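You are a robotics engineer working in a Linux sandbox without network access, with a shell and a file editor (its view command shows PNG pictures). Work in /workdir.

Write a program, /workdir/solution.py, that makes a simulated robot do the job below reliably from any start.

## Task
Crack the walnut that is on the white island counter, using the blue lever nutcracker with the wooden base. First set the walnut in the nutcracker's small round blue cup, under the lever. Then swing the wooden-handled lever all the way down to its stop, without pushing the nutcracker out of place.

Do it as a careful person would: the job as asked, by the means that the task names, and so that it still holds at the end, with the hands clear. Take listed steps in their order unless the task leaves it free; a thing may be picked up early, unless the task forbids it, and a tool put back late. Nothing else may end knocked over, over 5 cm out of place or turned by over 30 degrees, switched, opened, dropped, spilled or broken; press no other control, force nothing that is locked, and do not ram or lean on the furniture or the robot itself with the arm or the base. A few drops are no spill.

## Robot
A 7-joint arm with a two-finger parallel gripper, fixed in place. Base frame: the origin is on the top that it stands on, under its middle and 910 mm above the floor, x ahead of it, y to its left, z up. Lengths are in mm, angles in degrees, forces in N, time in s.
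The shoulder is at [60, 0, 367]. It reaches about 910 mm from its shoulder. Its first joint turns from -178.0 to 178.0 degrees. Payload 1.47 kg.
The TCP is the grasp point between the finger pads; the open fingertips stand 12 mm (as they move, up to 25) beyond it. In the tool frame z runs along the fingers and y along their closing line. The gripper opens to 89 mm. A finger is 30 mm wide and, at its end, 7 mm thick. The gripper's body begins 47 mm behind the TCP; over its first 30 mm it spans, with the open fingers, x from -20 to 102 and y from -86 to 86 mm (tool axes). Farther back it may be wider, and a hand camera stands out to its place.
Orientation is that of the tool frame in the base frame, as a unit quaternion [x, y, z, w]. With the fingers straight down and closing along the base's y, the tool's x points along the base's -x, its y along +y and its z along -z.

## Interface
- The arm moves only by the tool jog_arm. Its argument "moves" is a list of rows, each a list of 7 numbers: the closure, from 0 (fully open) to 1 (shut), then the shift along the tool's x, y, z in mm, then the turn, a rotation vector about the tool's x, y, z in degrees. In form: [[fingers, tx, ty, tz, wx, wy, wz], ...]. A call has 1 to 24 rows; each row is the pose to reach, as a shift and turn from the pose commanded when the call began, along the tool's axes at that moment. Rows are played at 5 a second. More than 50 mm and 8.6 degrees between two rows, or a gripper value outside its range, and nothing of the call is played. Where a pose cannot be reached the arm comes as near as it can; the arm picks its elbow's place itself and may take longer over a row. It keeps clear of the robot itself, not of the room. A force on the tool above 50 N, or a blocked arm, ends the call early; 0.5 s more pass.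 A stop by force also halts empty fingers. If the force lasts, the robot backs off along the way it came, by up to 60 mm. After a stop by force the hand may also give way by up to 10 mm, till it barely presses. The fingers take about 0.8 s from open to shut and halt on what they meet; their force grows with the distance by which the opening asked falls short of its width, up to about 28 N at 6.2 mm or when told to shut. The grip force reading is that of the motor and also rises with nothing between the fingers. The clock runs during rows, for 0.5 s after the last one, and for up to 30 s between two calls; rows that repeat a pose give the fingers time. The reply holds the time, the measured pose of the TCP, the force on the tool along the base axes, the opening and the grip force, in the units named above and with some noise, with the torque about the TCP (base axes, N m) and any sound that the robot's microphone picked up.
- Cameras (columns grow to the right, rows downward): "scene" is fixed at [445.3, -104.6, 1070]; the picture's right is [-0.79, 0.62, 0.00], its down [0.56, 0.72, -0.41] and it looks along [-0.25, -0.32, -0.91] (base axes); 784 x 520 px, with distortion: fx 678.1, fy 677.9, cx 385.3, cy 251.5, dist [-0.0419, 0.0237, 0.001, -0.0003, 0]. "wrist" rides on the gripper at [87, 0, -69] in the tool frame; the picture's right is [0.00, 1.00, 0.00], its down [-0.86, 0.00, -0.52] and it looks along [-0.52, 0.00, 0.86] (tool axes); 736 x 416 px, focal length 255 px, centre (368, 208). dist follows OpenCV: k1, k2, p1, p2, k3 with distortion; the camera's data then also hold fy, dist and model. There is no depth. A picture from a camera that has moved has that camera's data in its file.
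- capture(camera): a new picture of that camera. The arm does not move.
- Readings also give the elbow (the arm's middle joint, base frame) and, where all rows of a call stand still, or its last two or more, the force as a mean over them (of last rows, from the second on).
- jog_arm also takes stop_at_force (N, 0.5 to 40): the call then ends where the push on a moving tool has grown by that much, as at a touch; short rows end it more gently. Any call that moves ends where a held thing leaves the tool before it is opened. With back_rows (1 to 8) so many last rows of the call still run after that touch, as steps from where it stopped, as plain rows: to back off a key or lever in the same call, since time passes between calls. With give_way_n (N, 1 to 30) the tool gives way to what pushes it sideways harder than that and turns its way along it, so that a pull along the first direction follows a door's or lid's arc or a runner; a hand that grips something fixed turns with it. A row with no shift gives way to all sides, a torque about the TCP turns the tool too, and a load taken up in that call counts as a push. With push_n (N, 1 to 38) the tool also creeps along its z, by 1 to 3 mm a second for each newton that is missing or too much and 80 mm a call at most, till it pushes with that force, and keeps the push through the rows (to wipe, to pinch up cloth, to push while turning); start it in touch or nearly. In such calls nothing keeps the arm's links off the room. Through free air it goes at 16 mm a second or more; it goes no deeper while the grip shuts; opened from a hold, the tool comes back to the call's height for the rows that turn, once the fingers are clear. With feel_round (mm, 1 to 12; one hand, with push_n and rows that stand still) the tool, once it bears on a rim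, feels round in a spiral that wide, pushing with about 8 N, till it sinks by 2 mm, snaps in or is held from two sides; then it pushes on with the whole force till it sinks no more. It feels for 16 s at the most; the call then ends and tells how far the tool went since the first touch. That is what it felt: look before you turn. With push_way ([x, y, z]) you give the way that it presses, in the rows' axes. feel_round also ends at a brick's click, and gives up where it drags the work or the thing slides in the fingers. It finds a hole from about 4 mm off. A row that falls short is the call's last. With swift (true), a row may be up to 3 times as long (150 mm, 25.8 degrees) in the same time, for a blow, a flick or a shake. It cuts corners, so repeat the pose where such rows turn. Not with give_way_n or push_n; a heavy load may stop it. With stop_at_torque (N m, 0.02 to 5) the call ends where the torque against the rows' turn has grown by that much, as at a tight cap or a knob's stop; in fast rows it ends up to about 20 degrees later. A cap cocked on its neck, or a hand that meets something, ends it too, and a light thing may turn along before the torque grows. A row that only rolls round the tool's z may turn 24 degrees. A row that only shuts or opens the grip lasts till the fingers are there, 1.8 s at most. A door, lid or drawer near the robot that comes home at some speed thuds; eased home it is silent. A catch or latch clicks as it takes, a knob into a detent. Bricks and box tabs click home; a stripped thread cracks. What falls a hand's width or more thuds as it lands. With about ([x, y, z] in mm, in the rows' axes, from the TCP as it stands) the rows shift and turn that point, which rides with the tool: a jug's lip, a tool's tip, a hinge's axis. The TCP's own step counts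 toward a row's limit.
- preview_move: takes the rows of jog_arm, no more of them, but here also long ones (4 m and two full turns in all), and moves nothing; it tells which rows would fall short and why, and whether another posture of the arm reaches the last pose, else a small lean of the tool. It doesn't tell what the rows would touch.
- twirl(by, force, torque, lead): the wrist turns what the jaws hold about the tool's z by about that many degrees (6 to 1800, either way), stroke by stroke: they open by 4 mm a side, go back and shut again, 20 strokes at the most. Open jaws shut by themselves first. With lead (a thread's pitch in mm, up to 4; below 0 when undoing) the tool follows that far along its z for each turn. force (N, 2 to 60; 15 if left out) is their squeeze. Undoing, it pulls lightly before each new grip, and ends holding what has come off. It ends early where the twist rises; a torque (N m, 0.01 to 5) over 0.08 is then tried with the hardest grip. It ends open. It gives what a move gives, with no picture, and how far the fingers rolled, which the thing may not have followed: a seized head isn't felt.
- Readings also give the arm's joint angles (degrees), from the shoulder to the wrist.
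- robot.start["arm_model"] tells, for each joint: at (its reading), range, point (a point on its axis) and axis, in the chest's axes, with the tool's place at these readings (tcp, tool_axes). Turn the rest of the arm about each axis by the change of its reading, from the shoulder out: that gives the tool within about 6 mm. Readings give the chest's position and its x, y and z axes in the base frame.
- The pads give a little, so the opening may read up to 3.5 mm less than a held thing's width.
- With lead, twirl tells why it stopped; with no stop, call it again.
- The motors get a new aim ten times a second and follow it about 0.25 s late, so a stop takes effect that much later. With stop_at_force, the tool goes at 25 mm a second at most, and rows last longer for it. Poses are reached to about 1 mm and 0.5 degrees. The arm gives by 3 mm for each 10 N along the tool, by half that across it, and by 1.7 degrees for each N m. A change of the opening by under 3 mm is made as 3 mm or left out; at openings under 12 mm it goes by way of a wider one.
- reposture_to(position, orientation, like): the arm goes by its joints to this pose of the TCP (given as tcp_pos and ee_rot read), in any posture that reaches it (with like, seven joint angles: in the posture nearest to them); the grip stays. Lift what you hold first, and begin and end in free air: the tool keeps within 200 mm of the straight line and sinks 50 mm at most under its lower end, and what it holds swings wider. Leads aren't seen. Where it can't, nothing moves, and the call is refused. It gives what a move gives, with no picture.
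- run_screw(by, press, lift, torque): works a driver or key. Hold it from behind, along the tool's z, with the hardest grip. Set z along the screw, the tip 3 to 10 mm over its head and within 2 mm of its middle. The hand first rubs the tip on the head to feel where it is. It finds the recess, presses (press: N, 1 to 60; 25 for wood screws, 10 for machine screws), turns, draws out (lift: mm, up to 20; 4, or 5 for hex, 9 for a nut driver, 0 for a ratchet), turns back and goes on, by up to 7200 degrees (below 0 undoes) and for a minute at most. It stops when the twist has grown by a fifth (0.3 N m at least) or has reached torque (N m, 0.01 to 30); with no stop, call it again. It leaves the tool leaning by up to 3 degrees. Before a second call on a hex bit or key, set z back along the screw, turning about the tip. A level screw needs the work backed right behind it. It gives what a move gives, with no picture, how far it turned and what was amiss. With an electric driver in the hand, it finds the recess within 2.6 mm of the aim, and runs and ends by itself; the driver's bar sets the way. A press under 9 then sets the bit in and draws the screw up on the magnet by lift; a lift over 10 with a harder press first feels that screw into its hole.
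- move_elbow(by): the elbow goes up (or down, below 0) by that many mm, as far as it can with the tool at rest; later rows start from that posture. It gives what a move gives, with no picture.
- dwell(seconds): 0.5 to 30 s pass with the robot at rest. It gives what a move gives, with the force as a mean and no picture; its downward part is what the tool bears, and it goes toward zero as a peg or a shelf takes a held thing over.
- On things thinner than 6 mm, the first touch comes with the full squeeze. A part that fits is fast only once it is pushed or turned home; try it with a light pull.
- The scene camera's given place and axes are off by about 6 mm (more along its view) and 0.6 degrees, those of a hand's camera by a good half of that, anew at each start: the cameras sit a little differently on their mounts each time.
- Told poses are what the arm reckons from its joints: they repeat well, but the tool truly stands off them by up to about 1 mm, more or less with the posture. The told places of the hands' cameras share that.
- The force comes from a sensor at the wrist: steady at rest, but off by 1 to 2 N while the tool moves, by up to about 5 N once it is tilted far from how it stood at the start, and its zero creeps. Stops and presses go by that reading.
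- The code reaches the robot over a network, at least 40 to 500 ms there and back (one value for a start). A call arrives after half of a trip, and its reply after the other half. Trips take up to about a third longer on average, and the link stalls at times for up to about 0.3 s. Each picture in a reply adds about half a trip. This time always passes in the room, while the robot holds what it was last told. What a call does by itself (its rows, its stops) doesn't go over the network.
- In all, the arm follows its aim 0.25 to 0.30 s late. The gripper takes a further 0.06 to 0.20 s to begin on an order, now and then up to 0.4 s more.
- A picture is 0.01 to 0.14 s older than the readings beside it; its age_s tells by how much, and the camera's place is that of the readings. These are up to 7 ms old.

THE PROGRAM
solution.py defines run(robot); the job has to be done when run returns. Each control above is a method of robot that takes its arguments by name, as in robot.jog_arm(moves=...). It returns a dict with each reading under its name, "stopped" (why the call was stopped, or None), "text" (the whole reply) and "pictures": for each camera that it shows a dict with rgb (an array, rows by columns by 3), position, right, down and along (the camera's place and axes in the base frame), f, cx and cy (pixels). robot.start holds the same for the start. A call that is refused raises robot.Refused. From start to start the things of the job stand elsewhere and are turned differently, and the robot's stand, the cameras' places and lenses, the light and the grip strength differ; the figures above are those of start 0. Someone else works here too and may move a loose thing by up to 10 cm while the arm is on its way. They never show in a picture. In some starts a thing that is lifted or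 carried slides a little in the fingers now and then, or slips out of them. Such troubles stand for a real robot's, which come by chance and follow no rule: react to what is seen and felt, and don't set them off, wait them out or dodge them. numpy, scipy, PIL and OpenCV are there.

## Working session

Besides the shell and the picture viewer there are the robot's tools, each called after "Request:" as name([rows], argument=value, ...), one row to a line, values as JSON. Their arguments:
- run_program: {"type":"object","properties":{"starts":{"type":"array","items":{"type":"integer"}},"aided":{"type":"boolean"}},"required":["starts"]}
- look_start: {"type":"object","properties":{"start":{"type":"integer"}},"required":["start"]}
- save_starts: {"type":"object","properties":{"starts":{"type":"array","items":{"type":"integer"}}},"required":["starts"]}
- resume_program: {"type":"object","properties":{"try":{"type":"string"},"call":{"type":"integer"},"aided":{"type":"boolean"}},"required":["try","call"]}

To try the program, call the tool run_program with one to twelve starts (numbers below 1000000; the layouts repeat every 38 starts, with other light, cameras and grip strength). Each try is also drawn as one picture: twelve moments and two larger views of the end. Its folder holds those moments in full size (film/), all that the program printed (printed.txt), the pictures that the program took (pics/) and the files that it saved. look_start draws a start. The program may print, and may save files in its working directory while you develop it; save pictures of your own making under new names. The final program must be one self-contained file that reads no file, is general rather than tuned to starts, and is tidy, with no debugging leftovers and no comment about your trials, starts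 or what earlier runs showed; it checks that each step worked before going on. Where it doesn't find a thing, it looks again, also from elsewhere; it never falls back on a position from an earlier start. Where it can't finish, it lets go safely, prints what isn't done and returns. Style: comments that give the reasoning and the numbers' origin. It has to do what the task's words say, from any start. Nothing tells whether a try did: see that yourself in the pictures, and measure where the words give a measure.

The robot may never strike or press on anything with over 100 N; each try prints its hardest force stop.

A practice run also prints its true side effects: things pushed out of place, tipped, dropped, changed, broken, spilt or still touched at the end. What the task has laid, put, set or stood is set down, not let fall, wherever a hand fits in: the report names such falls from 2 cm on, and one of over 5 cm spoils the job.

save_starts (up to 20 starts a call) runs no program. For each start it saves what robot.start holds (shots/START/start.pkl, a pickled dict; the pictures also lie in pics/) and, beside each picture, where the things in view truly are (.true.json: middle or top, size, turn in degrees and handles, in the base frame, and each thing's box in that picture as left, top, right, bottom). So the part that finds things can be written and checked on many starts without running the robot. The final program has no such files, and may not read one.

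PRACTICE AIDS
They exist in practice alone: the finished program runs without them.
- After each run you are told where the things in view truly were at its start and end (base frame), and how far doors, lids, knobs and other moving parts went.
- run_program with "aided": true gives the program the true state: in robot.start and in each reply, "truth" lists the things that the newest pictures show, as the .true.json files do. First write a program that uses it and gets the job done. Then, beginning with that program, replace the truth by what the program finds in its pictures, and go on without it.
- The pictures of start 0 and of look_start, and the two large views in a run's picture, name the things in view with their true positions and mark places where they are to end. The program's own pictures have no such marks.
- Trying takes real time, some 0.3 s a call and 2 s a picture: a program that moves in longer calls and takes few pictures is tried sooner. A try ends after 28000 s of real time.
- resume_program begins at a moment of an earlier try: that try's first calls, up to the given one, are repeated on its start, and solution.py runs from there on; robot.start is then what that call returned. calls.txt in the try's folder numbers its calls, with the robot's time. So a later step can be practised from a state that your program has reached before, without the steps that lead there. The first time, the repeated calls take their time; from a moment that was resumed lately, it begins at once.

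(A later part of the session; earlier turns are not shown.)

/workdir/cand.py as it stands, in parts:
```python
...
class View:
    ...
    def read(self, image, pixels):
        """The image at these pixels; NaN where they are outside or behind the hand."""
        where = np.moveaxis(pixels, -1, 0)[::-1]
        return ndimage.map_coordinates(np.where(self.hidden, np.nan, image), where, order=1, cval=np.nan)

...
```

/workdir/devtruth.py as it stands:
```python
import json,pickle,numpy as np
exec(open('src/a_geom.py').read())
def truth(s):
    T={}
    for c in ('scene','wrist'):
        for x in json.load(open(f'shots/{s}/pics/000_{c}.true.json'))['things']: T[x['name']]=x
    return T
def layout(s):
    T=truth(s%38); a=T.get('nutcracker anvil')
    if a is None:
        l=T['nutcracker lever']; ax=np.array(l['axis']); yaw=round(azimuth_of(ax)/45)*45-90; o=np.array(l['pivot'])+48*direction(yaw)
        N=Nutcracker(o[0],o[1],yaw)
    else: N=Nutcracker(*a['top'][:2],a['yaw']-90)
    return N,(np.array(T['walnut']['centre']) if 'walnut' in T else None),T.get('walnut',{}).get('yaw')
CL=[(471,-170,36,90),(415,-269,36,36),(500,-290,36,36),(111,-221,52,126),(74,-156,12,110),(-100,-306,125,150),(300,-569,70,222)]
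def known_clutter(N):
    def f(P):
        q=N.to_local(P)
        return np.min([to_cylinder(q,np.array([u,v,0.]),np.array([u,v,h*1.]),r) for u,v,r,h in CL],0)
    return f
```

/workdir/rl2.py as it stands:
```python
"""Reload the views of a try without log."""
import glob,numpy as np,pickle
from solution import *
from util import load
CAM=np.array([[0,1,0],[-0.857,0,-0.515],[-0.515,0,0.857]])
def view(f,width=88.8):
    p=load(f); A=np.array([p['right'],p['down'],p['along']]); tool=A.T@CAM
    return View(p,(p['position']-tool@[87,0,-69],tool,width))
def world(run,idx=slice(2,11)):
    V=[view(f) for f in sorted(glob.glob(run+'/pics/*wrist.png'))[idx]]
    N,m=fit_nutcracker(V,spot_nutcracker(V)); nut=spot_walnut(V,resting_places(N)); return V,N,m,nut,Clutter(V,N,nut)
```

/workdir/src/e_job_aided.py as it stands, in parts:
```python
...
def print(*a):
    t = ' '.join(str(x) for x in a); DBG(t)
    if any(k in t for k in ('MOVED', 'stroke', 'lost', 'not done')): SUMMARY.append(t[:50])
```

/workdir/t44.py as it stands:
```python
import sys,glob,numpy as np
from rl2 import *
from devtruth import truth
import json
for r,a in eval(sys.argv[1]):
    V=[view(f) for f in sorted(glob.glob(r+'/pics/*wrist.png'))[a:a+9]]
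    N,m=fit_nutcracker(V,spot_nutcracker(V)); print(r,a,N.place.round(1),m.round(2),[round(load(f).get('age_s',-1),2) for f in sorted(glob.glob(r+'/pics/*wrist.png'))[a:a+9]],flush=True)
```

```bash
cd /workdir && export OMP_NUM_THREADS=1 && python3 t44.py "[('runs/045_start68',4),('runs/045_start68',13),('runs/045_start68',22),('runs/027_start68',2),('runs/036_start106',2)]"; ls runs/045_start68/pics | head -40
```

```text
runs/045_start68 4 [ 484.4 -439.4  135.2] [-0.5   1.   -4.1   0.24  0.15 -0.16] [0.03, 0.02, 0.03, 0.03, 0.04, 0.04, 0.04, 0.05, 0.05]
runs/045_start68 13 [ 485.3 -438.9  135.4] [-1.69 -0.46 -3.57  0.09  0.26 -0.32] [0.04, 0.04, 0.04, 0.03, 0.02, 0.04, 0.03, 0.04, 0.02]
runs/045_start68 22 [ 483.7 -439.   135.4] [-0.66  1.54 -3.04  0.28  0.21 -0.17] [0.02, 0.05, 0.05, 0.03, 0.05, 0.04, 0.03, 0.04, 0.05]
runs/027_start68 2 [ 483.9 -439.6  135.1] [-0.77  1.39 -3.81  0.32  0.18 -0.07] [0.03, 0.03, 0.03, 0.03, 0.03, 0.03, 0.03, 0.02, 0.04]
runs/036_start106 2 [ 482.  -439.9  135. ] [ 0.76 -2.14 -9.54 -0.15 -0.25  0.26] [0.03, 0.05, 0.03, 0.05, 0.05, 0.05, 0.05, 0.04, 0.05]
000_scene.json
000_scene.png
000_wrist.json
000_wrist.png
005_wrist.json
005_wrist.png
008_wrist.json
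008_wrist.png
010_wrist.json
010_wrist.png
016_wrist.json
016_wrist.png
018_wrist.json
018_wrist.png
021_wrist.json
021_wrist.png
023_wrist.json
023_wrist.png
026_wrist.json
026_wrist.png
029_wrist.json
029_wrist.png
031_wrist.json
031_wrist.png
034_wrist.json
034_wrist.png
036_wrist.json
036_wrist.png
041_wrist.json
041_wrist.png
044_wrist.json
044_wrist.png
047_wrist.json
047_wrist.png
049_wrist.json
049_wrist.png
052_wrist.json
052_wrist.png
054_wrist.json
054_wrist.png
```

```bash
cd /workdir && cat wrap_tail.txt && cat cand.py wrap_tail.txt > solution.py && python3 -c "import solution"
```

```text
_run = run
_approach = Job.approach


def _logged(self, nut):
    g = _approach(self, nut)
    print("approach", nut.round(1), self.arm.opening, None if g is None else (g.round(), self.room.gaps([g], hand_points(self.arm.opening)).round(1)), np.round(self.arm.joints()))
    return g


Job.approach = _logged
_survey = Job.survey


def _survey_logged(self):
    nut = _survey(self)
    print("survey", self.room.cracker.place.round(1), nut.round(1))
    return nut


Job.survey = _survey_logged


def run(robot):
    class Spy:
        last = None
        far = (0,)

        def __getattr__(self, name):
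            value = getattr(robot, name)
            if name in ("jog_arm", "reposture_to"):
                def call(**kw):
                    reply = value(**kw)
                    e = np.array(reply["elbow"]); r = np.hypot(e[0] - 60, e[1])
                    if e[1] > 100 and r > Spy.far[0]: Spy.far = (r, e.round().tolist(), reply["clock"])
                    for line in reply["text"].splitlines():
                        if any(w in line for w in ("leant", "hardest", "blocked", "fell", "left the")) and line != Spy.last:
                            print(reply["clock"], line[:110], reply["tcp_pos"], reply["ft_force"])
                            if "hardest" in line:
                                Spy.last = line
                    return reply
                return call
            return value
    _run(Spy())
    print("elbow farthest behind", Spy.far)
```

Request:
run_program(starts=[194,204,211,212,220,170,171,172,175,176,177,178])

```text
start 194: the program ran to its end; ended at 168 s after 76 calls; force stops 0; side effects: none; picture: runs/046_start194/film.png
truly, at the start (base frame, mm): walnut middle [77.0, -159.0, 15.0], turned -134.0 degrees; nutcracker anvil top [30.0, -600.0, 32.0], turned 180.0 degrees; nutcracker lever middle [30.0, -544.0, 204.0], turned to -0.0 degrees (shut 0.0, open 55.0); nutcracker middle [30.0, -533.0, 51.0], turned 180.0 degrees; batter jug middle [233.0, -500.0, 63.0], turned -150.0 degrees
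truly, at the end (base frame, mm): nutcracker anvil top [30.0, -600.0, 32.0], turned 180.0 degrees; nutcracker lever middle [30.0, -544.0, 204.0], turned to -0.0 degrees (shut 0.0, open 55.0); nutcracker middle [30.0, -533.0, 51.0], turned 180.0 degrees; batter jug middle [233.0, -500.0, 63.0], turned -150.0 degrees
truly, parts that move: nutcracker lever turns from 0 (shut) to 55 (open) degrees: -0 at the start, -0 to 55 on the way, -0 at the end; citrus press lever turns from 0 (shut) to 55 (open) degrees: -0 at the start, -0 to -0 on the way, -0 at the end; cookie mold drawer slides from 0 (shut) to 316 (open) mm: 0 at the start, 0 to 0 on the way, 0 at the end; napkin drawer slides from 0 (shut) to 316 (open) mm: 0 at the start, 0 to 0 on the way, 0 at the end; waffle iron switch turns from 0 (shut) to 44 (open) degrees: -0 at the start, -0 to -0 on the way, -0 at the end; waffle iron lid turns from 0 (shut) to 102 (open) degrees: -0 at the start, -0 to -0 on the way, -0 at the end
survey [  31.7 -599.4   90. ] [  78.1 -157.9   15. ]
approach [  78.1 -157.9   15. ] 52.0 (array([  73., -165.,   30.,   57.,   55.,    0.]), array([22.2])) [-129.   34.   19.  130.    3.   72. -166.]
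The walnut is cracked: the lever has been down to its stop.
elbow farthest behind (np.float64(119.10499569707393), [91.0, 115.0, 640.0], 26.4)

start 204: the program ran to its end; ended at 214 s after 114 calls; force stops 0; side effects: none; picture: runs/046_start204/film.png
truly, at the start (base frame, mm): walnut middle [86.0, -158.0, 15.0], turned 41.0 degrees; nutcracker anvil top [30.0, -600.0, 32.0], turned -180.0 degrees; nutcracker lever middle [30.0, -544.0, 204.0], turned to -0.0 degrees (shut 0.0, open 55.0); batter jug middle [233.0, -500.0, 63.0], turned -150.0 degrees
truly, at the end (base frame, mm): nutcracker anvil top [30.0, -600.0, 32.0], turned -180.0 degrees; nutcracker lever middle [30.0, -544.0, 204.0], turned to -0.0 degrees (shut 0.0, open 55.0); nutcracker middle [30.0, -533.0, 51.0], turned -180.0 degrees; batter jug middle [233.0, -500.0, 63.0], turned -150.0 degrees
truly, parts that move: nutcracker lever turns from 0 (shut) to 55 (open) degrees: -0 at the start, -0 to 55 on the way, -0 at the end; citrus press lever turns from 0 (shut) to 55 (open) degrees: -0 at the start, -0 to -0 on the way, -0 at the end; cookie mold drawer slides from 0 (shut) to 316 (open) mm: 0 at the start, 0 to 0 on the way, 0 at the end; napkin drawer slides from 0 (shut) to 316 (open) mm: 0 at the start, 0 to 0 on the way, 0 at the end; ramekin drawer slides from 0 (shut) to 316 (open) mm: 0 at the start, 0 to 0 on the way, 0 at the end; waffle iron switch turns from 0 (shut) to 44 (open) degrees: -0 at the start, -0 to -0 on the way, -0 at the end; waffle iron lid turns from 0 (shut) to 102 (open) degrees: -0 at the start, -0 to -0 on the way, -0 at the end
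survey [  29.4 -598.3   90. ] [  84.9 -155.8   15. ]
approach [  84.9 -155.8   15. ] 52.0 (array([  80., -163.,   30.,   59.,   55.,    0.]), array([22.1])) [-126.   33.   19.  130.    3.   72. -166.]
64.2 stopped in row 8: the held thing left the tool; the commanded pose is now the measured one [37.5, -289.1, 65.7] [-0.3, -0.1, -0.4]
survey [  29.3 -598.5   90. ] [  47.8 -261.    15. ]
approach [  47.8 -261.    15. ] 52.0 (array([  39., -259.,   30.,  -13.,   55.,    0.]), array([23.])) [-151.   26.    8.  143.   42.   61. -168.]
The walnut is cracked: the lever has been down to its stop.
elbow farthest behind (np.float64(120.07081243999309), [91.0, 116.0, 640.0], 90.4)

start 211: the program ran to its end; ended at 169 s after 83 calls; force stops 0; side effects: none; picture: runs/046_start211/film.png
truly, at the start (base frame, mm): walnut middle [46.0, -193.0, 15.0], turned -104.0 degrees; nutcracker anvil top [30.0, -650.0, 32.0], turned 180.0 degrees; nutcracker lever middle [30.0, -594.0, 204.0], turned to -0.0 degrees (shut 0.0, open 55.0); canister lid middle [600.0, -350.0, 202.0], turned -90.0 degrees
truly, at the end (base frame, mm): nutcracker anvil top [30.0, -650.0, 32.0], turned 180.0 degrees; nutcracker lever middle [30.0, -594.0, 204.0], turned to -0.0 degrees (shut 0.0, open 55.0); batter jug middle [233.0, -550.0, 63.0], turned -150.0 degrees; nutcracker middle [30.0, -583.0, 51.0], turned 180.0 degrees
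truly, parts that move: nutcracker lever turns from 0 (shut) to 55 (open) degrees: -0 at the start, -0 to 55 on the way, -0 at the end; citrus press lever turns from 0 (shut) to 55 (open) degrees: -0 at the start, -0 to -0 on the way, -0 at the end; cookie mold drawer slides from 0 (shut) to 316 (open) mm: 0 at the start, 0 to 0 on the way, 0 at the end; napkin drawer slides from 0 (shut) to 316 (open) mm: 0 at the start, 0 to 0 on the way, 0 at the end; waffle iron switch turns from 0 (shut) to 44 (open) degrees: -0 at the start, -0 to -0 on the way, -0 at the end; waffle iron lid turns from 0 (shut) to 102 (open) degrees: -0 at the start, -0 to -0 on the way, -0 at the end
survey [  31.2 -652.1   90. ] [  46.3 -193.5   15. ]
approach [  46.3 -193.5   15. ] 52.0 (array([  39., -198.,   30.,   31.,   55.,    0.]), array([23.])) [-138.   33.   11.  128.   14.   72. -168.]
approach [  90.3 -224.    15. ] 52.0 (array([  82., -224.,   30.,    3.,   55.,    0.]), array([21.7])) [-146.   25.   10.  144.   34.   61. -168.]
The walnut is cracked: the lever has been down to its stop.
elbow farthest behind (np.float64(118.27768174934779), [12.0, 108.0, 640.0], 23.0)

start 212: the program ran to its end; ended at 145 s after 77 calls; force stops 0; side effects: none; picture: runs/046_start212/film.png
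truly, at the start (base frame, mm): walnut middle [27.0, -187.0, 15.0], turned 38.0 degrees; nutcracker anvil top [30.0, -600.0, 32.0], turned 180.0 degrees; nutcracker lever middle [30.0, -544.0, 204.0], turned to -0.0 degrees (shut 0.0, open 55.0)
truly, at the end (base frame, mm): nutcracker anvil top [30.0, -600.0, 32.0], turned 180.0 degrees; nutcracker lever middle [30.0, -544.0, 204.0], turned to -0.0 degrees (shut 0.0, open 55.0); nutcracker middle [30.0, -533.0, 51.0], turned 180.0 degrees; batter jug middle [233.0, -500.0, 63.0], turned -150.0 degrees
truly, parts that move: nutcracker lever turns from 0 (shut) to 55 (open) degrees: -0 at the start, -0 to 55 on the way, -0 at the end; citrus press lever turns from 0 (shut) to 55 (open) degrees: -0 at the start, -0 to -0 on the way, -0 at the end; cookie mold drawer slides from 0 (shut) to 316 (open) mm: 0 at the start, 0 to 0 on the way, 0 at the end; napkin drawer slides from 0 (shut) to 316 (open) mm: 0 at the start, 0 to 0 on the way, 0 at the end; waffle iron switch turns from 0 (shut) to 44 (open) degrees: -0 at the start, -0 to -0 on the way, -0 at the end; waffle iron lid turns from 0 (shut) to 102 (open) degrees: -0 at the start, -0 to -0 on the way, -0 at the end
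survey [  32.2 -601.3   90.2] [  27.7 -187.7   15. ]
approach [  27.7 -187.7   15. ] 52.0 (array([  34., -193.,   30., -220.,   55.,    0.]), array([23.])) [-72.  32.   8. 130. -24.  74. 176.]
The walnut is cracked: the lever has been down to its stop.
elbow farthest behind (np.float64(119.86675936221852), [90.0, 116.0, 640.0], 18.8)

start 220: the program ran to its end; ended at 156 s after 76 calls; force stops 0; side effects: none; picture: runs/046_start220/film.png
truly, at the start (base frame, mm): walnut middle [304.0, -117.0, 15.0], turned -104.0 degrees; nutcracker anvil top [481.0, -438.0, 32.0], turned -135.0 degrees; nutcracker lever middle [442.0, -399.0, 204.0], turned to -0.0 degrees (shut 0.0, open 55.0)
truly, at the end (base frame, mm): nutcracker anvil top [481.0, -438.0, 32.0], turned -135.0 degrees; nutcracker lever middle [442.0, -399.0, 204.0], turned to -0.0 degrees (shut 0.0, open 55.0); nutcracker middle [433.0, -391.0, 51.0], turned -135.0 degrees; batter jug middle [554.0, -224.0, 63.0], turned -105.0 degrees
truly, parts that move: nutcracker lever turns from 0 (shut) to 55 (open) degrees: -0 at the start, -0 to 55 on the way, -0 at the end; citrus press lever turns from 0 (shut) to 55 (open) degrees: -0 at the start, -0 to -0 on the way, -0 at the end; cookie mold drawer slides from 0 (shut) to 316 (open) mm: 0 at the start, 0 to 0 on the way, 0 at the end; napkin drawer slides from 0 (shut) to 316 (open) mm: 0 at the start, 0 to 0 on the way, 0 at the end; waffle iron switch turns from 0 (shut) to 44 (open) degrees: -0 at the start, -0 to -0 on the way, -0 at the end; waffle iron lid turns from 0 (shut) to 102 (open) degrees: -0 at the start, -0 to -0 on the way, -0 at the end
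survey [ 482.2 -440.8  134.9] [ 304.5 -118.4   15. ]
approach [ 304.5 -118.4   15. ] 52.0 (array([ 299., -125.,   30.,   54.,   55.,    0.]), array([23.])) [-107.   30.   30.  144.   32.   54. -158.]
The walnut is cracked: the lever has been down to its stop.
elbow farthest behind (np.float64(124.29545446234147), [1.0, 109.0, 638.0], 23.8)

start 170: the program ran to its end; ended at 223 s after 109 calls; force stops 0; side effects: none; picture: runs/046_start170/film.png
truly, at the start (base frame, mm): walnut middle [187.0, -110.0, 15.0], turned -24.0 degrees; nutcracker anvil top [445.0, -403.0, 32.0], turned -135.0 degrees; nutcracker lever middle [406.0, -364.0, 204.0], turned to -0.0 degrees (shut 0.0, open 55.0); batter jug middle [518.0, -188.0, 63.0], turned -105.0 degrees
truly, at the end (base frame, mm): nutcracker lever middle [406.0, -364.0, 204.0], turned to -0.0 degrees (shut 0.0, open 55.0); nutcracker middle [398.0, -355.0, 51.0], turned -135.0 degrees; batter jug middle [518.0, -188.0, 63.0], turned -105.0 degrees
truly, parts that move: nutcracker lever turns from 0 (shut) to 55 (open) degrees: -0 at the start, -0 to 55 on the way, -0 at the end; waffle iron lid turns from 0 (shut) to 102 (open) degrees: -0 at the start, -0 to -0 on the way, -0 at the end; citrus press lever turns from 0 (shut) to 55 (open) degrees: -0 at the start, -0 to -0 on the way, -0 at the end; cookie mold drawer slides from 0 (shut) to 316 (open) mm: 0 at the start, 0 to 0 on the way, 0 at the end; napkin drawer slides from 0 (shut) to 316 (open) mm: 0 at the start, 0 to 0 on the way, 0 at the end; waffle iron switch turns from 0 (shut) to 44 (open) degrees: -0 at the start, -0 to -0 on the way, -0 at the end
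survey [ 444.1 -402.4  134.8] [ 186.4 -109.2   15. ]
approach [ 186.4 -109.2   15. ] 52.0 (array([ 195., -108.,   30., -171.,   55.,    0.]), array([22.2])) [-13.  31.   3. 131. -17.  73. 176.]
survey [ 443.9 -402.6  134.9] [216.5 -56.7  15. ]
approach [216.5 -56.7  15. ] 52.0 (array([218., -68.,  28., 100.,  65.,   0.]), array([21.1])) [ -91.   47.   29.  124.   -1.   76. -157.]
The walnut is cracked: the lever has been down to its stop.
elbow farthest behind (np.float64(122.91545875112699), [3.0, 109.0, 638.0], 25.6)

start 171: the program ran to its end; ended at 162 s after 84 calls; force stops 0; side effects: none; picture: runs/046_start171/film.png
truly, at the start (base frame, mm): walnut middle [313.0, -183.0, 15.0], turned -35.0 degrees; nutcracker anvil top [481.0, -438.0, 32.0], turned -135.0 degrees; nutcracker lever middle [442.0, -399.0, 204.0], turned to -0.0 degrees (shut 0.0, open 55.0); batter jug middle [554.0, -224.0, 63.0], turned -105.0 degrees
truly, at the end (base frame, mm): nutcracker anvil top [481.0, -438.0, 32.0], turned -135.0 degrees; nutcracker lever middle [442.0, -399.0, 204.0], turned to -0.0 degrees (shut 0.0, open 55.0); nutcracker middle [433.0, -391.0, 51.0], turned -135.0 degrees; batter jug middle [554.0, -224.0, 63.0], turned -105.0 degrees
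truly, parts that move: nutcracker lever turns from 0 (shut) to 55 (open) degrees: -0 at the start, -0 to 55 on the way, -0 at the end; citrus press lever turns from 0 (shut) to 55 (open) degrees: -0 at the start, -0 to -0 on the way, -0 at the end; napkin drawer slides from 0 (shut) to 316 (open) mm: 0 at the start, 0 to 0 on the way, 0 at the end; cookie mold drawer slides from 0 (shut) to 316 (open) mm: 0 at the start, 0 to 0 on the way, 0 at the end; waffle iron switch turns from 0 (shut) to 44 (open) degrees: -0 at the start, -0 to -0 on the way, -0 at the end; waffle iron lid turns from 0 (shut) to 102 (open) degrees: -0 at the start, -0 to -0 on the way, -0 at the end
survey [ 480.2 -438.7  134.8] [ 311.7 -183.1   15. ]
approach [ 311.7 -183.1   15. ] 52.0 (array([ 305., -189.,   30.,   44.,   55.,    0.]), array([23.])) [-110.   32.   28.  138.   35.   55. -156.]
approach [277.5 -99.6  15. ] 52.0 (array([ 273., -107.,   30.,   55.,   55.,    0.]), array([23.])) [-108.   27.   28.  147.   30.   55. -162.]
The walnut is cracked: the lever has been down to its stop.
elbow farthest behind (np.float64(123.42370112745769), [2.0, 109.0, 638.0], 23.9)

start 172: the program ran to its end; ended at 147 s after 77 calls; force stops 0; side effects: none; picture: runs/046_start172/film.png
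truly, at the start (base frame, mm): walnut middle [165.0, -42.0, 15.0], turned 93.0 degrees; nutcracker anvil top [481.0, -438.0, 32.0], turned -135.0 degrees; nutcracker lever middle [442.0, -399.0, 204.0], turned to -0.0 degrees (shut 0.0, open 55.0)
truly, at the end (base frame, mm): nutcracker anvil top [481.0, -438.0, 32.0], turned -135.0 degrees; nutcracker lever middle [442.0, -399.0, 204.0], turned to -0.0 degrees (shut 0.0, open 55.0); nutcracker middle [433.0, -391.0, 51.0], turned -135.0 degrees; batter jug middle [554.0, -224.0, 63.0], turned -105.0 degrees
truly, parts that move: nutcracker lever turns from 0 (shut) to 55 (open) degrees: -0 at the start, -0 to 55 on the way, -0 at the end; citrus press lever turns from 0 (shut) to 55 (open) degrees: -0 at the start, -0 to -0 on the way, -0 at the end; cookie mold drawer slides from 0 (shut) to 316 (open) mm: 0 at the start, 0 to 0 on the way, 0 at the end; napkin drawer slides from 0 (shut) to 316 (open) mm: 0 at the start, 0 to 0 on the way, 0 at the end; ramekin drawer slides from 0 (shut) to 316 (open) mm: 0 at the start, 0 to 0 on the way, 0 at the end; waffle iron lid turns from 0 (shut) to 102 (open) degrees: -0 at the start, -0 to -0 on the way, -0 at the end; waffle iron switch turns from 0 (shut) to 44 (open) degrees: -0 at the start, -0 to -0 on the way, -0 at the end
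survey [ 483.5 -437.4  135.1] [166.5 -42.8  15. ]
approach [166.5 -42.8  15. ] 52.0 (array([173., -51.,  28., 128.,  65.,   0.]), array([11.4])) [ -80.   49.   34.  123.  -14.   82. -156.]
The walnut is cracked: the lever has been down to its stop.
elbow farthest behind (np.float64(122.58959988514523), [4.0, 109.0, 638.0], 22.4)

start 175: the program ran to its end; ended at 161 s after 76 calls; force stops 0; side effects: none; picture: runs/046_start175/film.png
truly, at the start (base frame, mm): walnut middle [284.0, -114.0, 15.0], turned -80.0 degrees; nutcracker anvil top [481.0, -438.0, 32.0], turned -135.0 degrees; nutcracker lever middle [442.0, -399.0, 204.0], turned to -0.0 degrees (shut 0.0, open 55.0)
truly, at the end (base frame, mm): nutcracker anvil top [481.0, -438.0, 32.0], turned -135.0 degrees; nutcracker lever middle [442.0, -399.0, 204.0], turned to -0.0 degrees (shut 0.0, open 55.0); nutcracker middle [433.0, -391.0, 51.0], turned -135.0 degrees; batter jug middle [554.0, -224.0, 63.0], turned -105.0 degrees
truly, parts that move: nutcracker lever turns from 0 (shut) to 55 (open) degrees: -0 at the start, -0 to 55 on the way, -0 at the end; citrus press lever turns from 0 (shut) to 55 (open) degrees: -0 at the start, -0 to -0 on the way, -0 at the end; cookie mold drawer slides from 0 (shut) to 316 (open) mm: 0 at the start, 0 to 0 on the way, 0 at the end; napkin drawer slides from 0 (shut) to 316 (open) mm: 0 at the start, 0 to 0 on the way, 0 at the end; waffle iron switch turns from 0 (shut) to 44 (open) degrees: -0 at the start, -0 to -0 on the way, -0 at the end; waffle iron lid turns from 0 (shut) to 102 (open) degrees: -0 at the start, -0 to -0 on the way, -0 at the end
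survey [ 483.4 -439.7  135. ] [ 284.7 -114.2   15. ]
approach [ 284.7 -114.2   15. ] 52.0 (array([ 279., -121.,   30.,   53.,   55.,    0.]), array([23.])) [-109.   28.   29.  146.   31.   54. -161.]
The walnut is cracked: the lever has been down to its stop.
elbow farthest behind (np.float64(120.83045973594572), [2.0, 106.0, 639.0], 25.0)

start 176: the program ran to its end; ended at 157 s after 76 calls; force stops 0; side effects: none; picture: runs/046_start176/film.png
truly, at the start (base frame, mm): walnut middle [86.0, -190.0, 15.0], turned -15.0 degrees; nutcracker anvil top [446.0, -403.0, 32.0], turned -135.0 degrees; nutcracker lever middle [406.0, -364.0, 204.0], turned to -0.0 degrees (shut 0.0, open 55.0); batter jug middle [518.0, -188.0, 63.0], turned -105.0 degrees
truly, at the end (base frame, mm): nutcracker anvil top [446.0, -403.0, 32.0], turned -135.0 degrees; nutcracker lever middle [406.0, -364.0, 204.0], turned to -0.0 degrees (shut 0.0, open 55.0); nutcracker middle [398.0, -355.0, 51.0], turned -135.0 degrees; batter jug middle [518.0, -188.0, 63.0], turned -105.0 degrees
truly, parts that move: nutcracker lever turns from 0 (shut) to 55 (open) degrees: -0 at the start, -0 to 55 on the way, -0 at the end; waffle iron lid turns from 0 (shut) to 102 (open) degrees: -0 at the start, -0 to -0 on the way, -0 at the end; citrus press lever turns from 0 (shut) to 55 (open) degrees: -0 at the start, -0 to -0 on the way, -0 at the end; cookie mold drawer slides from 0 (shut) to 316 (open) mm: 0 at the start, 0 to 0 on the way, 0 at the end; napkin drawer slides from 0 (shut) to 316 (open) mm: 0 at the start, 0 to 0 on the way, 0 at the end; ramekin drawer slides from 0 (shut) to 316 (open) mm: 0 at the start, 0 to 0 on the way, 0 at the end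; waffle iron switch turns from 0 (shut) to 44 (open) degrees: -0 at the start, -0 to -0 on the way, -0 at the end
survey [ 444.5 -403.3  134.8] [  85. -190.   15.]
approach [  85. -190.   15.] 52.0 (array([  78., -195.,   30.,   32.,   55.,    0.]), array([22.9])) [-131.   30.    9.  133.   18.   69. -168.]
The walnut is cracked: the lever has been down to its stop.
elbow farthest behind (np.float64(123.20073051731471), [1.0, 108.0, 638.0], 26.7)

start 177: the program ran to its end; ended at 289 s after 143 calls; force stops 0; side effects: none; picture: runs/046_start177/film.png
truly, at the start (base frame, mm): walnut middle [159.0, -59.0, 15.0], turned -164.0 degrees; nutcracker anvil top [481.0, -438.0, 32.0], turned -135.0 degrees; nutcracker lever middle [442.0, -399.0, 204.0], turned to -0.0 degrees (shut 0.0, open 55.0); batter jug middle [554.0, -224.0, 63.0], turned -105.0 degrees
truly, at the end (base frame, mm): nutcracker anvil top [481.0, -438.0, 32.0], turned -135.0 degrees; nutcracker lever middle [442.0, -399.0, 204.0], turned to -0.0 degrees (shut 0.0, open 55.0); nutcracker middle [433.0, -391.0, 51.0], turned -135.0 degrees; batter jug middle [554.0, -224.0, 63.0], turned -105.0 degrees
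truly, parts that move: nutcracker lever turns from 0 (shut) to 55 (open) degrees: -0 at the start, -0 to 55 on the way, -0 at the end; citrus press lever turns from 0 (shut) to 55 (open) degrees: -0 at the start, -0 to -0 on the way, -0 at the end; cookie mold drawer slides from 0 (shut) to 316 (open) mm: 0 at the start, 0 to 0 on the way, 0 at the end; napkin drawer slides from 0 (shut) to 316 (open) mm: 0 at the start, 0 to 0 on the way, 0 at the end; ramekin drawer slides from 0 (shut) to 316 (open) mm: 0 at the start, 0 to 0 on the way, 0 at the end; waffle iron switch turns from 0 (shut) to 44 (open) degrees: -0 at the start, -0 to -0 on the way, -0 at the end; waffle iron lid turns from 0 (shut) to 102 (open) degrees: -0 at the start, -0 to -0 on the way, -0 at the end
survey [ 482.2 -437.1  135.1] [159.7 -57.9  15. ]
approach [159.7 -57.9  15. ] 52.0 (array([167., -66.,  28., 135.,  65.,   0.]), array([14.2])) [ -77.   50.   34.  121.  -18.   85. -158.]
approach [108.7 -83.9  15. ] 44.0 (array([123., -90.,  30., 155.,  70.,   0.]), array([6.5])) [ -69.   54.   34.  120.  -28.   92. -160.]
approach [147.2 -99.   15. ] 52.0 (array([ 156., -103.,   29.,  156.,   60.,    0.]), array([22.7])) [ -71.   47.   38.  124.  -29.   86. -161.]
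survey [ 482.2 -437.2  135.1] [ 183.5 -114.3   15. ]
approach [ 183.5 -114.3   15. ] 52.0 (array([ 186., -123.,   30.,  107.,   55.,    0.]), array([21.7])) [ -93.   39.   30.  125.   -7.   76. -160.]
The walnut is cracked: the lever has been down to its stop.
elbow farthest behind (np.float64(123.42370112745769), [2.0, 109.0, 638.0], 155.0)

start 178: the program ran to its end; ended at 149 s after 76 calls; force stops 0; side effects: none; picture: runs/046_start178/film.png
truly, at the start (base frame, mm): walnut middle [233.0, -112.0, 15.0], turned -113.0 degrees; nutcracker anvil top [445.0, -403.0, 32.0], turned -135.0 degrees; nutcracker lever middle [406.0, -364.0, 204.0], turned to -0.0 degrees (shut 0.0, open 55.0); citrus press lever middle [194.0, 293.0, 339.0], turned to -0.0 degrees (shut 0.0, open 55.0); canister lid middle [636.0, 212.0, 202.0], turned -45.0 degrees
truly, at the end (base frame, mm): nutcracker anvil top [446.0, -403.0, 32.0], turned -135.0 degrees; nutcracker lever middle [406.0, -364.0, 204.0], turned to -0.0 degrees (shut 0.0, open 55.0); nutcracker middle [398.0, -355.0, 51.0], turned -135.0 degrees; batter jug middle [518.0, -188.0, 63.0], turned -105.0 degrees
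truly, parts that move: nutcracker lever turns from 0 (shut) to 55 (open) degrees: -0 at the start, -0 to 55 on the way, -0 at the end; citrus press lever turns from 0 (shut) to 55 (open) degrees: -0 at the start, -0 to -0 on the way, -0 at the end; waffle iron lid turns from 0 (shut) to 102 (open) degrees: -0 at the start, -0 to -0 on the way, -0 at the end; napkin drawer slides from 0 (shut) to 316 (open) mm: 0 at the start, 0 to 0 on the way, 0 at the end; cookie mold drawer slides from 0 (shut) to 316 (open) mm: 0 at the start, 0 to 0 on the way, 0 at the end; waffle iron switch turns from 0 (shut) to 44 (open) degrees: -0 at the start, -0 to -0 on the way, -0 at the end
survey [ 448.1 -402.9  135.1] [ 235.  -111.3   15. ]
approach [ 235.  -111.3   15. ] 52.0 (array([ 233., -120.,   30.,   78.,   55.,    0.]), array([20.3])) [-102.   34.   28.  134.   11.   66. -158.]
The walnut is cracked: the lever has been down to its stop.
elbow farthest behind (np.float64(122.54146237090531), [2.0, 108.0, 638.0], 25.5)
```

```bash
cd /workdir && cp cand.py solution.py && cp cand.py final.py && export OMP_NUM_THREADS=1 && cat t31.py && python3 t31.py runs/046_* && cat runs/046_start177/calls.txt | cut -c1-150 | sed -n 22,100p
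```

```text
"""Per try: the low wrist pictures in order, and the cup before and after the strokes."""
import sys,glob,re,numpy as np,cv2
from util import load
from solution import View
from devtruth import layout
def crop(f,P,mm=60,size=150):
    p=load(f); v=View(p); c=v.project(P); h=max(8,int(mm/v.pixel_size(P)))
    return cv2.resize(cv2.getRectSubPix(p['rgb'][...,::-1].copy(),(2*h,2*h),tuple(map(float,c))),(size,size),interpolation=cv2.INTER_CUBIC)
runs=sys.argv[1:]; tiles=[]
for r in runs:
    s=int(r.split('start')[1]); N,_,_=layout(s); F=sorted(glob.glob(r+'/pics/*wrist.png'))
    a,b=crop(F[-2],N.origin+[0,0,42],45),crop(F[-1],N.origin+[0,0,42],45); cv2.putText(a,str(s),(3,16),0,.55,(0,0,255),2); tiles.append(np.hstack([a,b,np.zeros((150,6,3),np.uint8)]))
    print(s,''.join('S' if load(f)['position'][2]>380 else 'l' for f in F))
while len(tiles)%4: tiles.append(0*tiles[0])
cv2.imwrite('/tmp/cups.png',np.vstack([np.hstack(tiles[i:i+4]) for i in range(0,len(tiles),4)]))
170 SSSSSSSSSSSllSSSSSSSSSlllllll
171 SSSSSSSSSSSllllllllSl
172 SSSSSSSSSSSlllllSS
175 SSSSSSSSSSSlllllSS
176 SSSSSSSSSSSlllllll
177 SSSSSSSSSSSllllllllSSSSSSSSSlllllSS
178 SSSSSSSSSSSlllllll
194 SSSSSSSSSSSlllllSS
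204 SSSSSSSSSSSllSSSSSSSSSlllllSS
211 SSSSSSSSSSSllllllllSS
212 SSSSSSSSSSSlllllSS
220 SSSSSSSSSSSlllllSS
22 29.5 s capture
23 33.7 s reposture_to
24 40.2 s jog_arm
25 42.7 s jog_arm
26 45.1 s preview_move
27 51.4 s jog_arm
28 55.2 s jog_arm
29 55.4 s capture
30 58.9 s jog_arm
31 59.1 s capture
32 60.8 s jog_arm
33 61.0 s capture
34 72.0 s jog_arm
35 72.4 s preview_move
36 73.9 s jog_arm
37 74.1 s capture
38 77.7 s jog_arm
39 77.8 s capture
40 80.0 s jog_arm
41 81.9 s jog_arm
42 83.4 s jog_arm
43 86.7 s jog_arm
44 87.6 s jog_arm
45 89.8 s jog_arm
46 92.1 s jog_arm
47 92.3 s capture
48 97.8 s jog_arm
49 98.2 s preview_move
50 99.3 s jog_arm
51 99.6 s capture
52 103.0 s jog_arm
53 103.2 s capture
54 105.5 s jog_arm
55 107.5 s jog_arm
56 109.0 s jog_arm
57 109.4 s preview_move
58 110.5 s preview_move
59 110.8 s preview_move
60 111.2 s preview_move
61 115.2 s jog_arm
62 116.1 s jog_arm
63 118.1 s jog_arm
64 120.4 s jog_arm
65 121.9 s preview_move
66 127.5 s jog_arm
67 131.0 s jog_arm
68 133.8 s jog_arm
69 135.6 s reposture_to
70 136.5 s jog_arm
71 137.5 s reposture_to
72 140.1 s reposture_to
73 140.3 s capture
74 142.6 s reposture_to
75 142.8 s capture
76 144.6 s reposture_to
77 144.8 s capture
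78 146.5 s reposture_to
79 146.7 s capture
80 148.5 s reposture_to
81 148.8 s capture
82 153.0 s reposture_to
83 153.2 s capture
84 155.0 s reposture_to
85 155.2 s capture
86 157.7 s reposture_to
87 157.8 s capture
88 160.0 s reposture_to
89 160.2 s capture
90 165.1 s reposture_to
91 173.9 s jog_arm
92 175.7 s jog_arm
93 178.4 s preview_move
94 184.0 s jog_arm
95 187.0 s jog_arm
96 187.3 s capture
97 190.8 s jog_arm
98 191.0 s capture
99 193.3 s jog_arm
100 195.3 s jog_arm
```

View /tmp/cups.png

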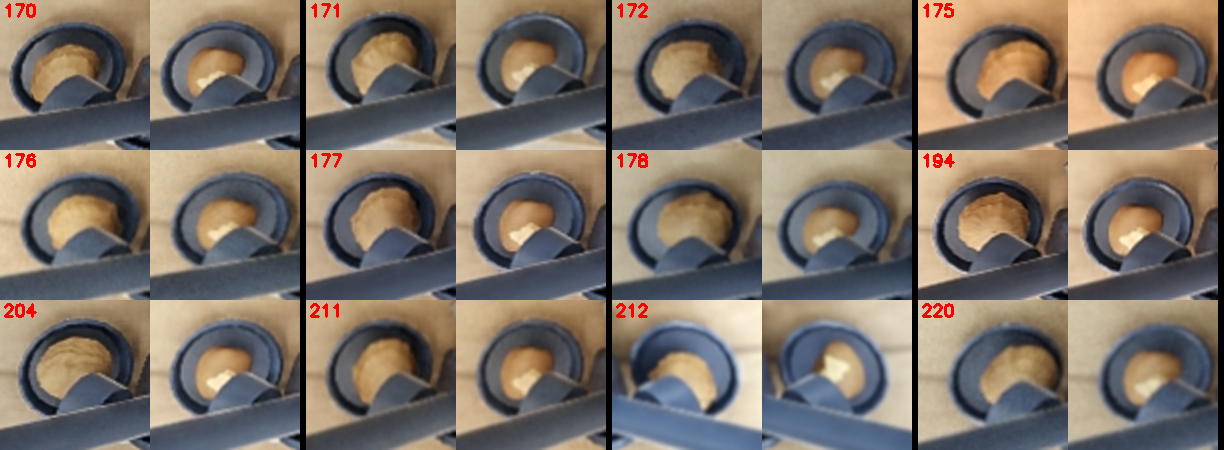

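```bash
cd /workdir && cmp cand.py solution.py && awk 'length>120' solution.py | wc -l && python3 - <<'E'
import ast,re
src=open('solution.py').read(); t=ast.parse(src)
defs=set()
for n in ast.walk(t):
    if isinstance(n,(ast.FunctionDef,ast.ClassDef)): defs.add(n.name)
for n in t.body:
    if isinstance(n,ast.Assign):
        for x in ast.walk(n.targets[0]):
            if isinstance(x,ast.Name): defs.add(x.id)
    if isinstance(n,(ast.Import,ast.ImportFrom)):
        for a in n.names: defs.add(a.asname or a.name)
print([d for d in defs if len(re.findall(r'\b'+d+r'\b',src))<2])
print(re.findall(r'.*(?:open\(|truth|debug|TODO|trial).*',src))
E
```

```text
0
['run']
[]
```

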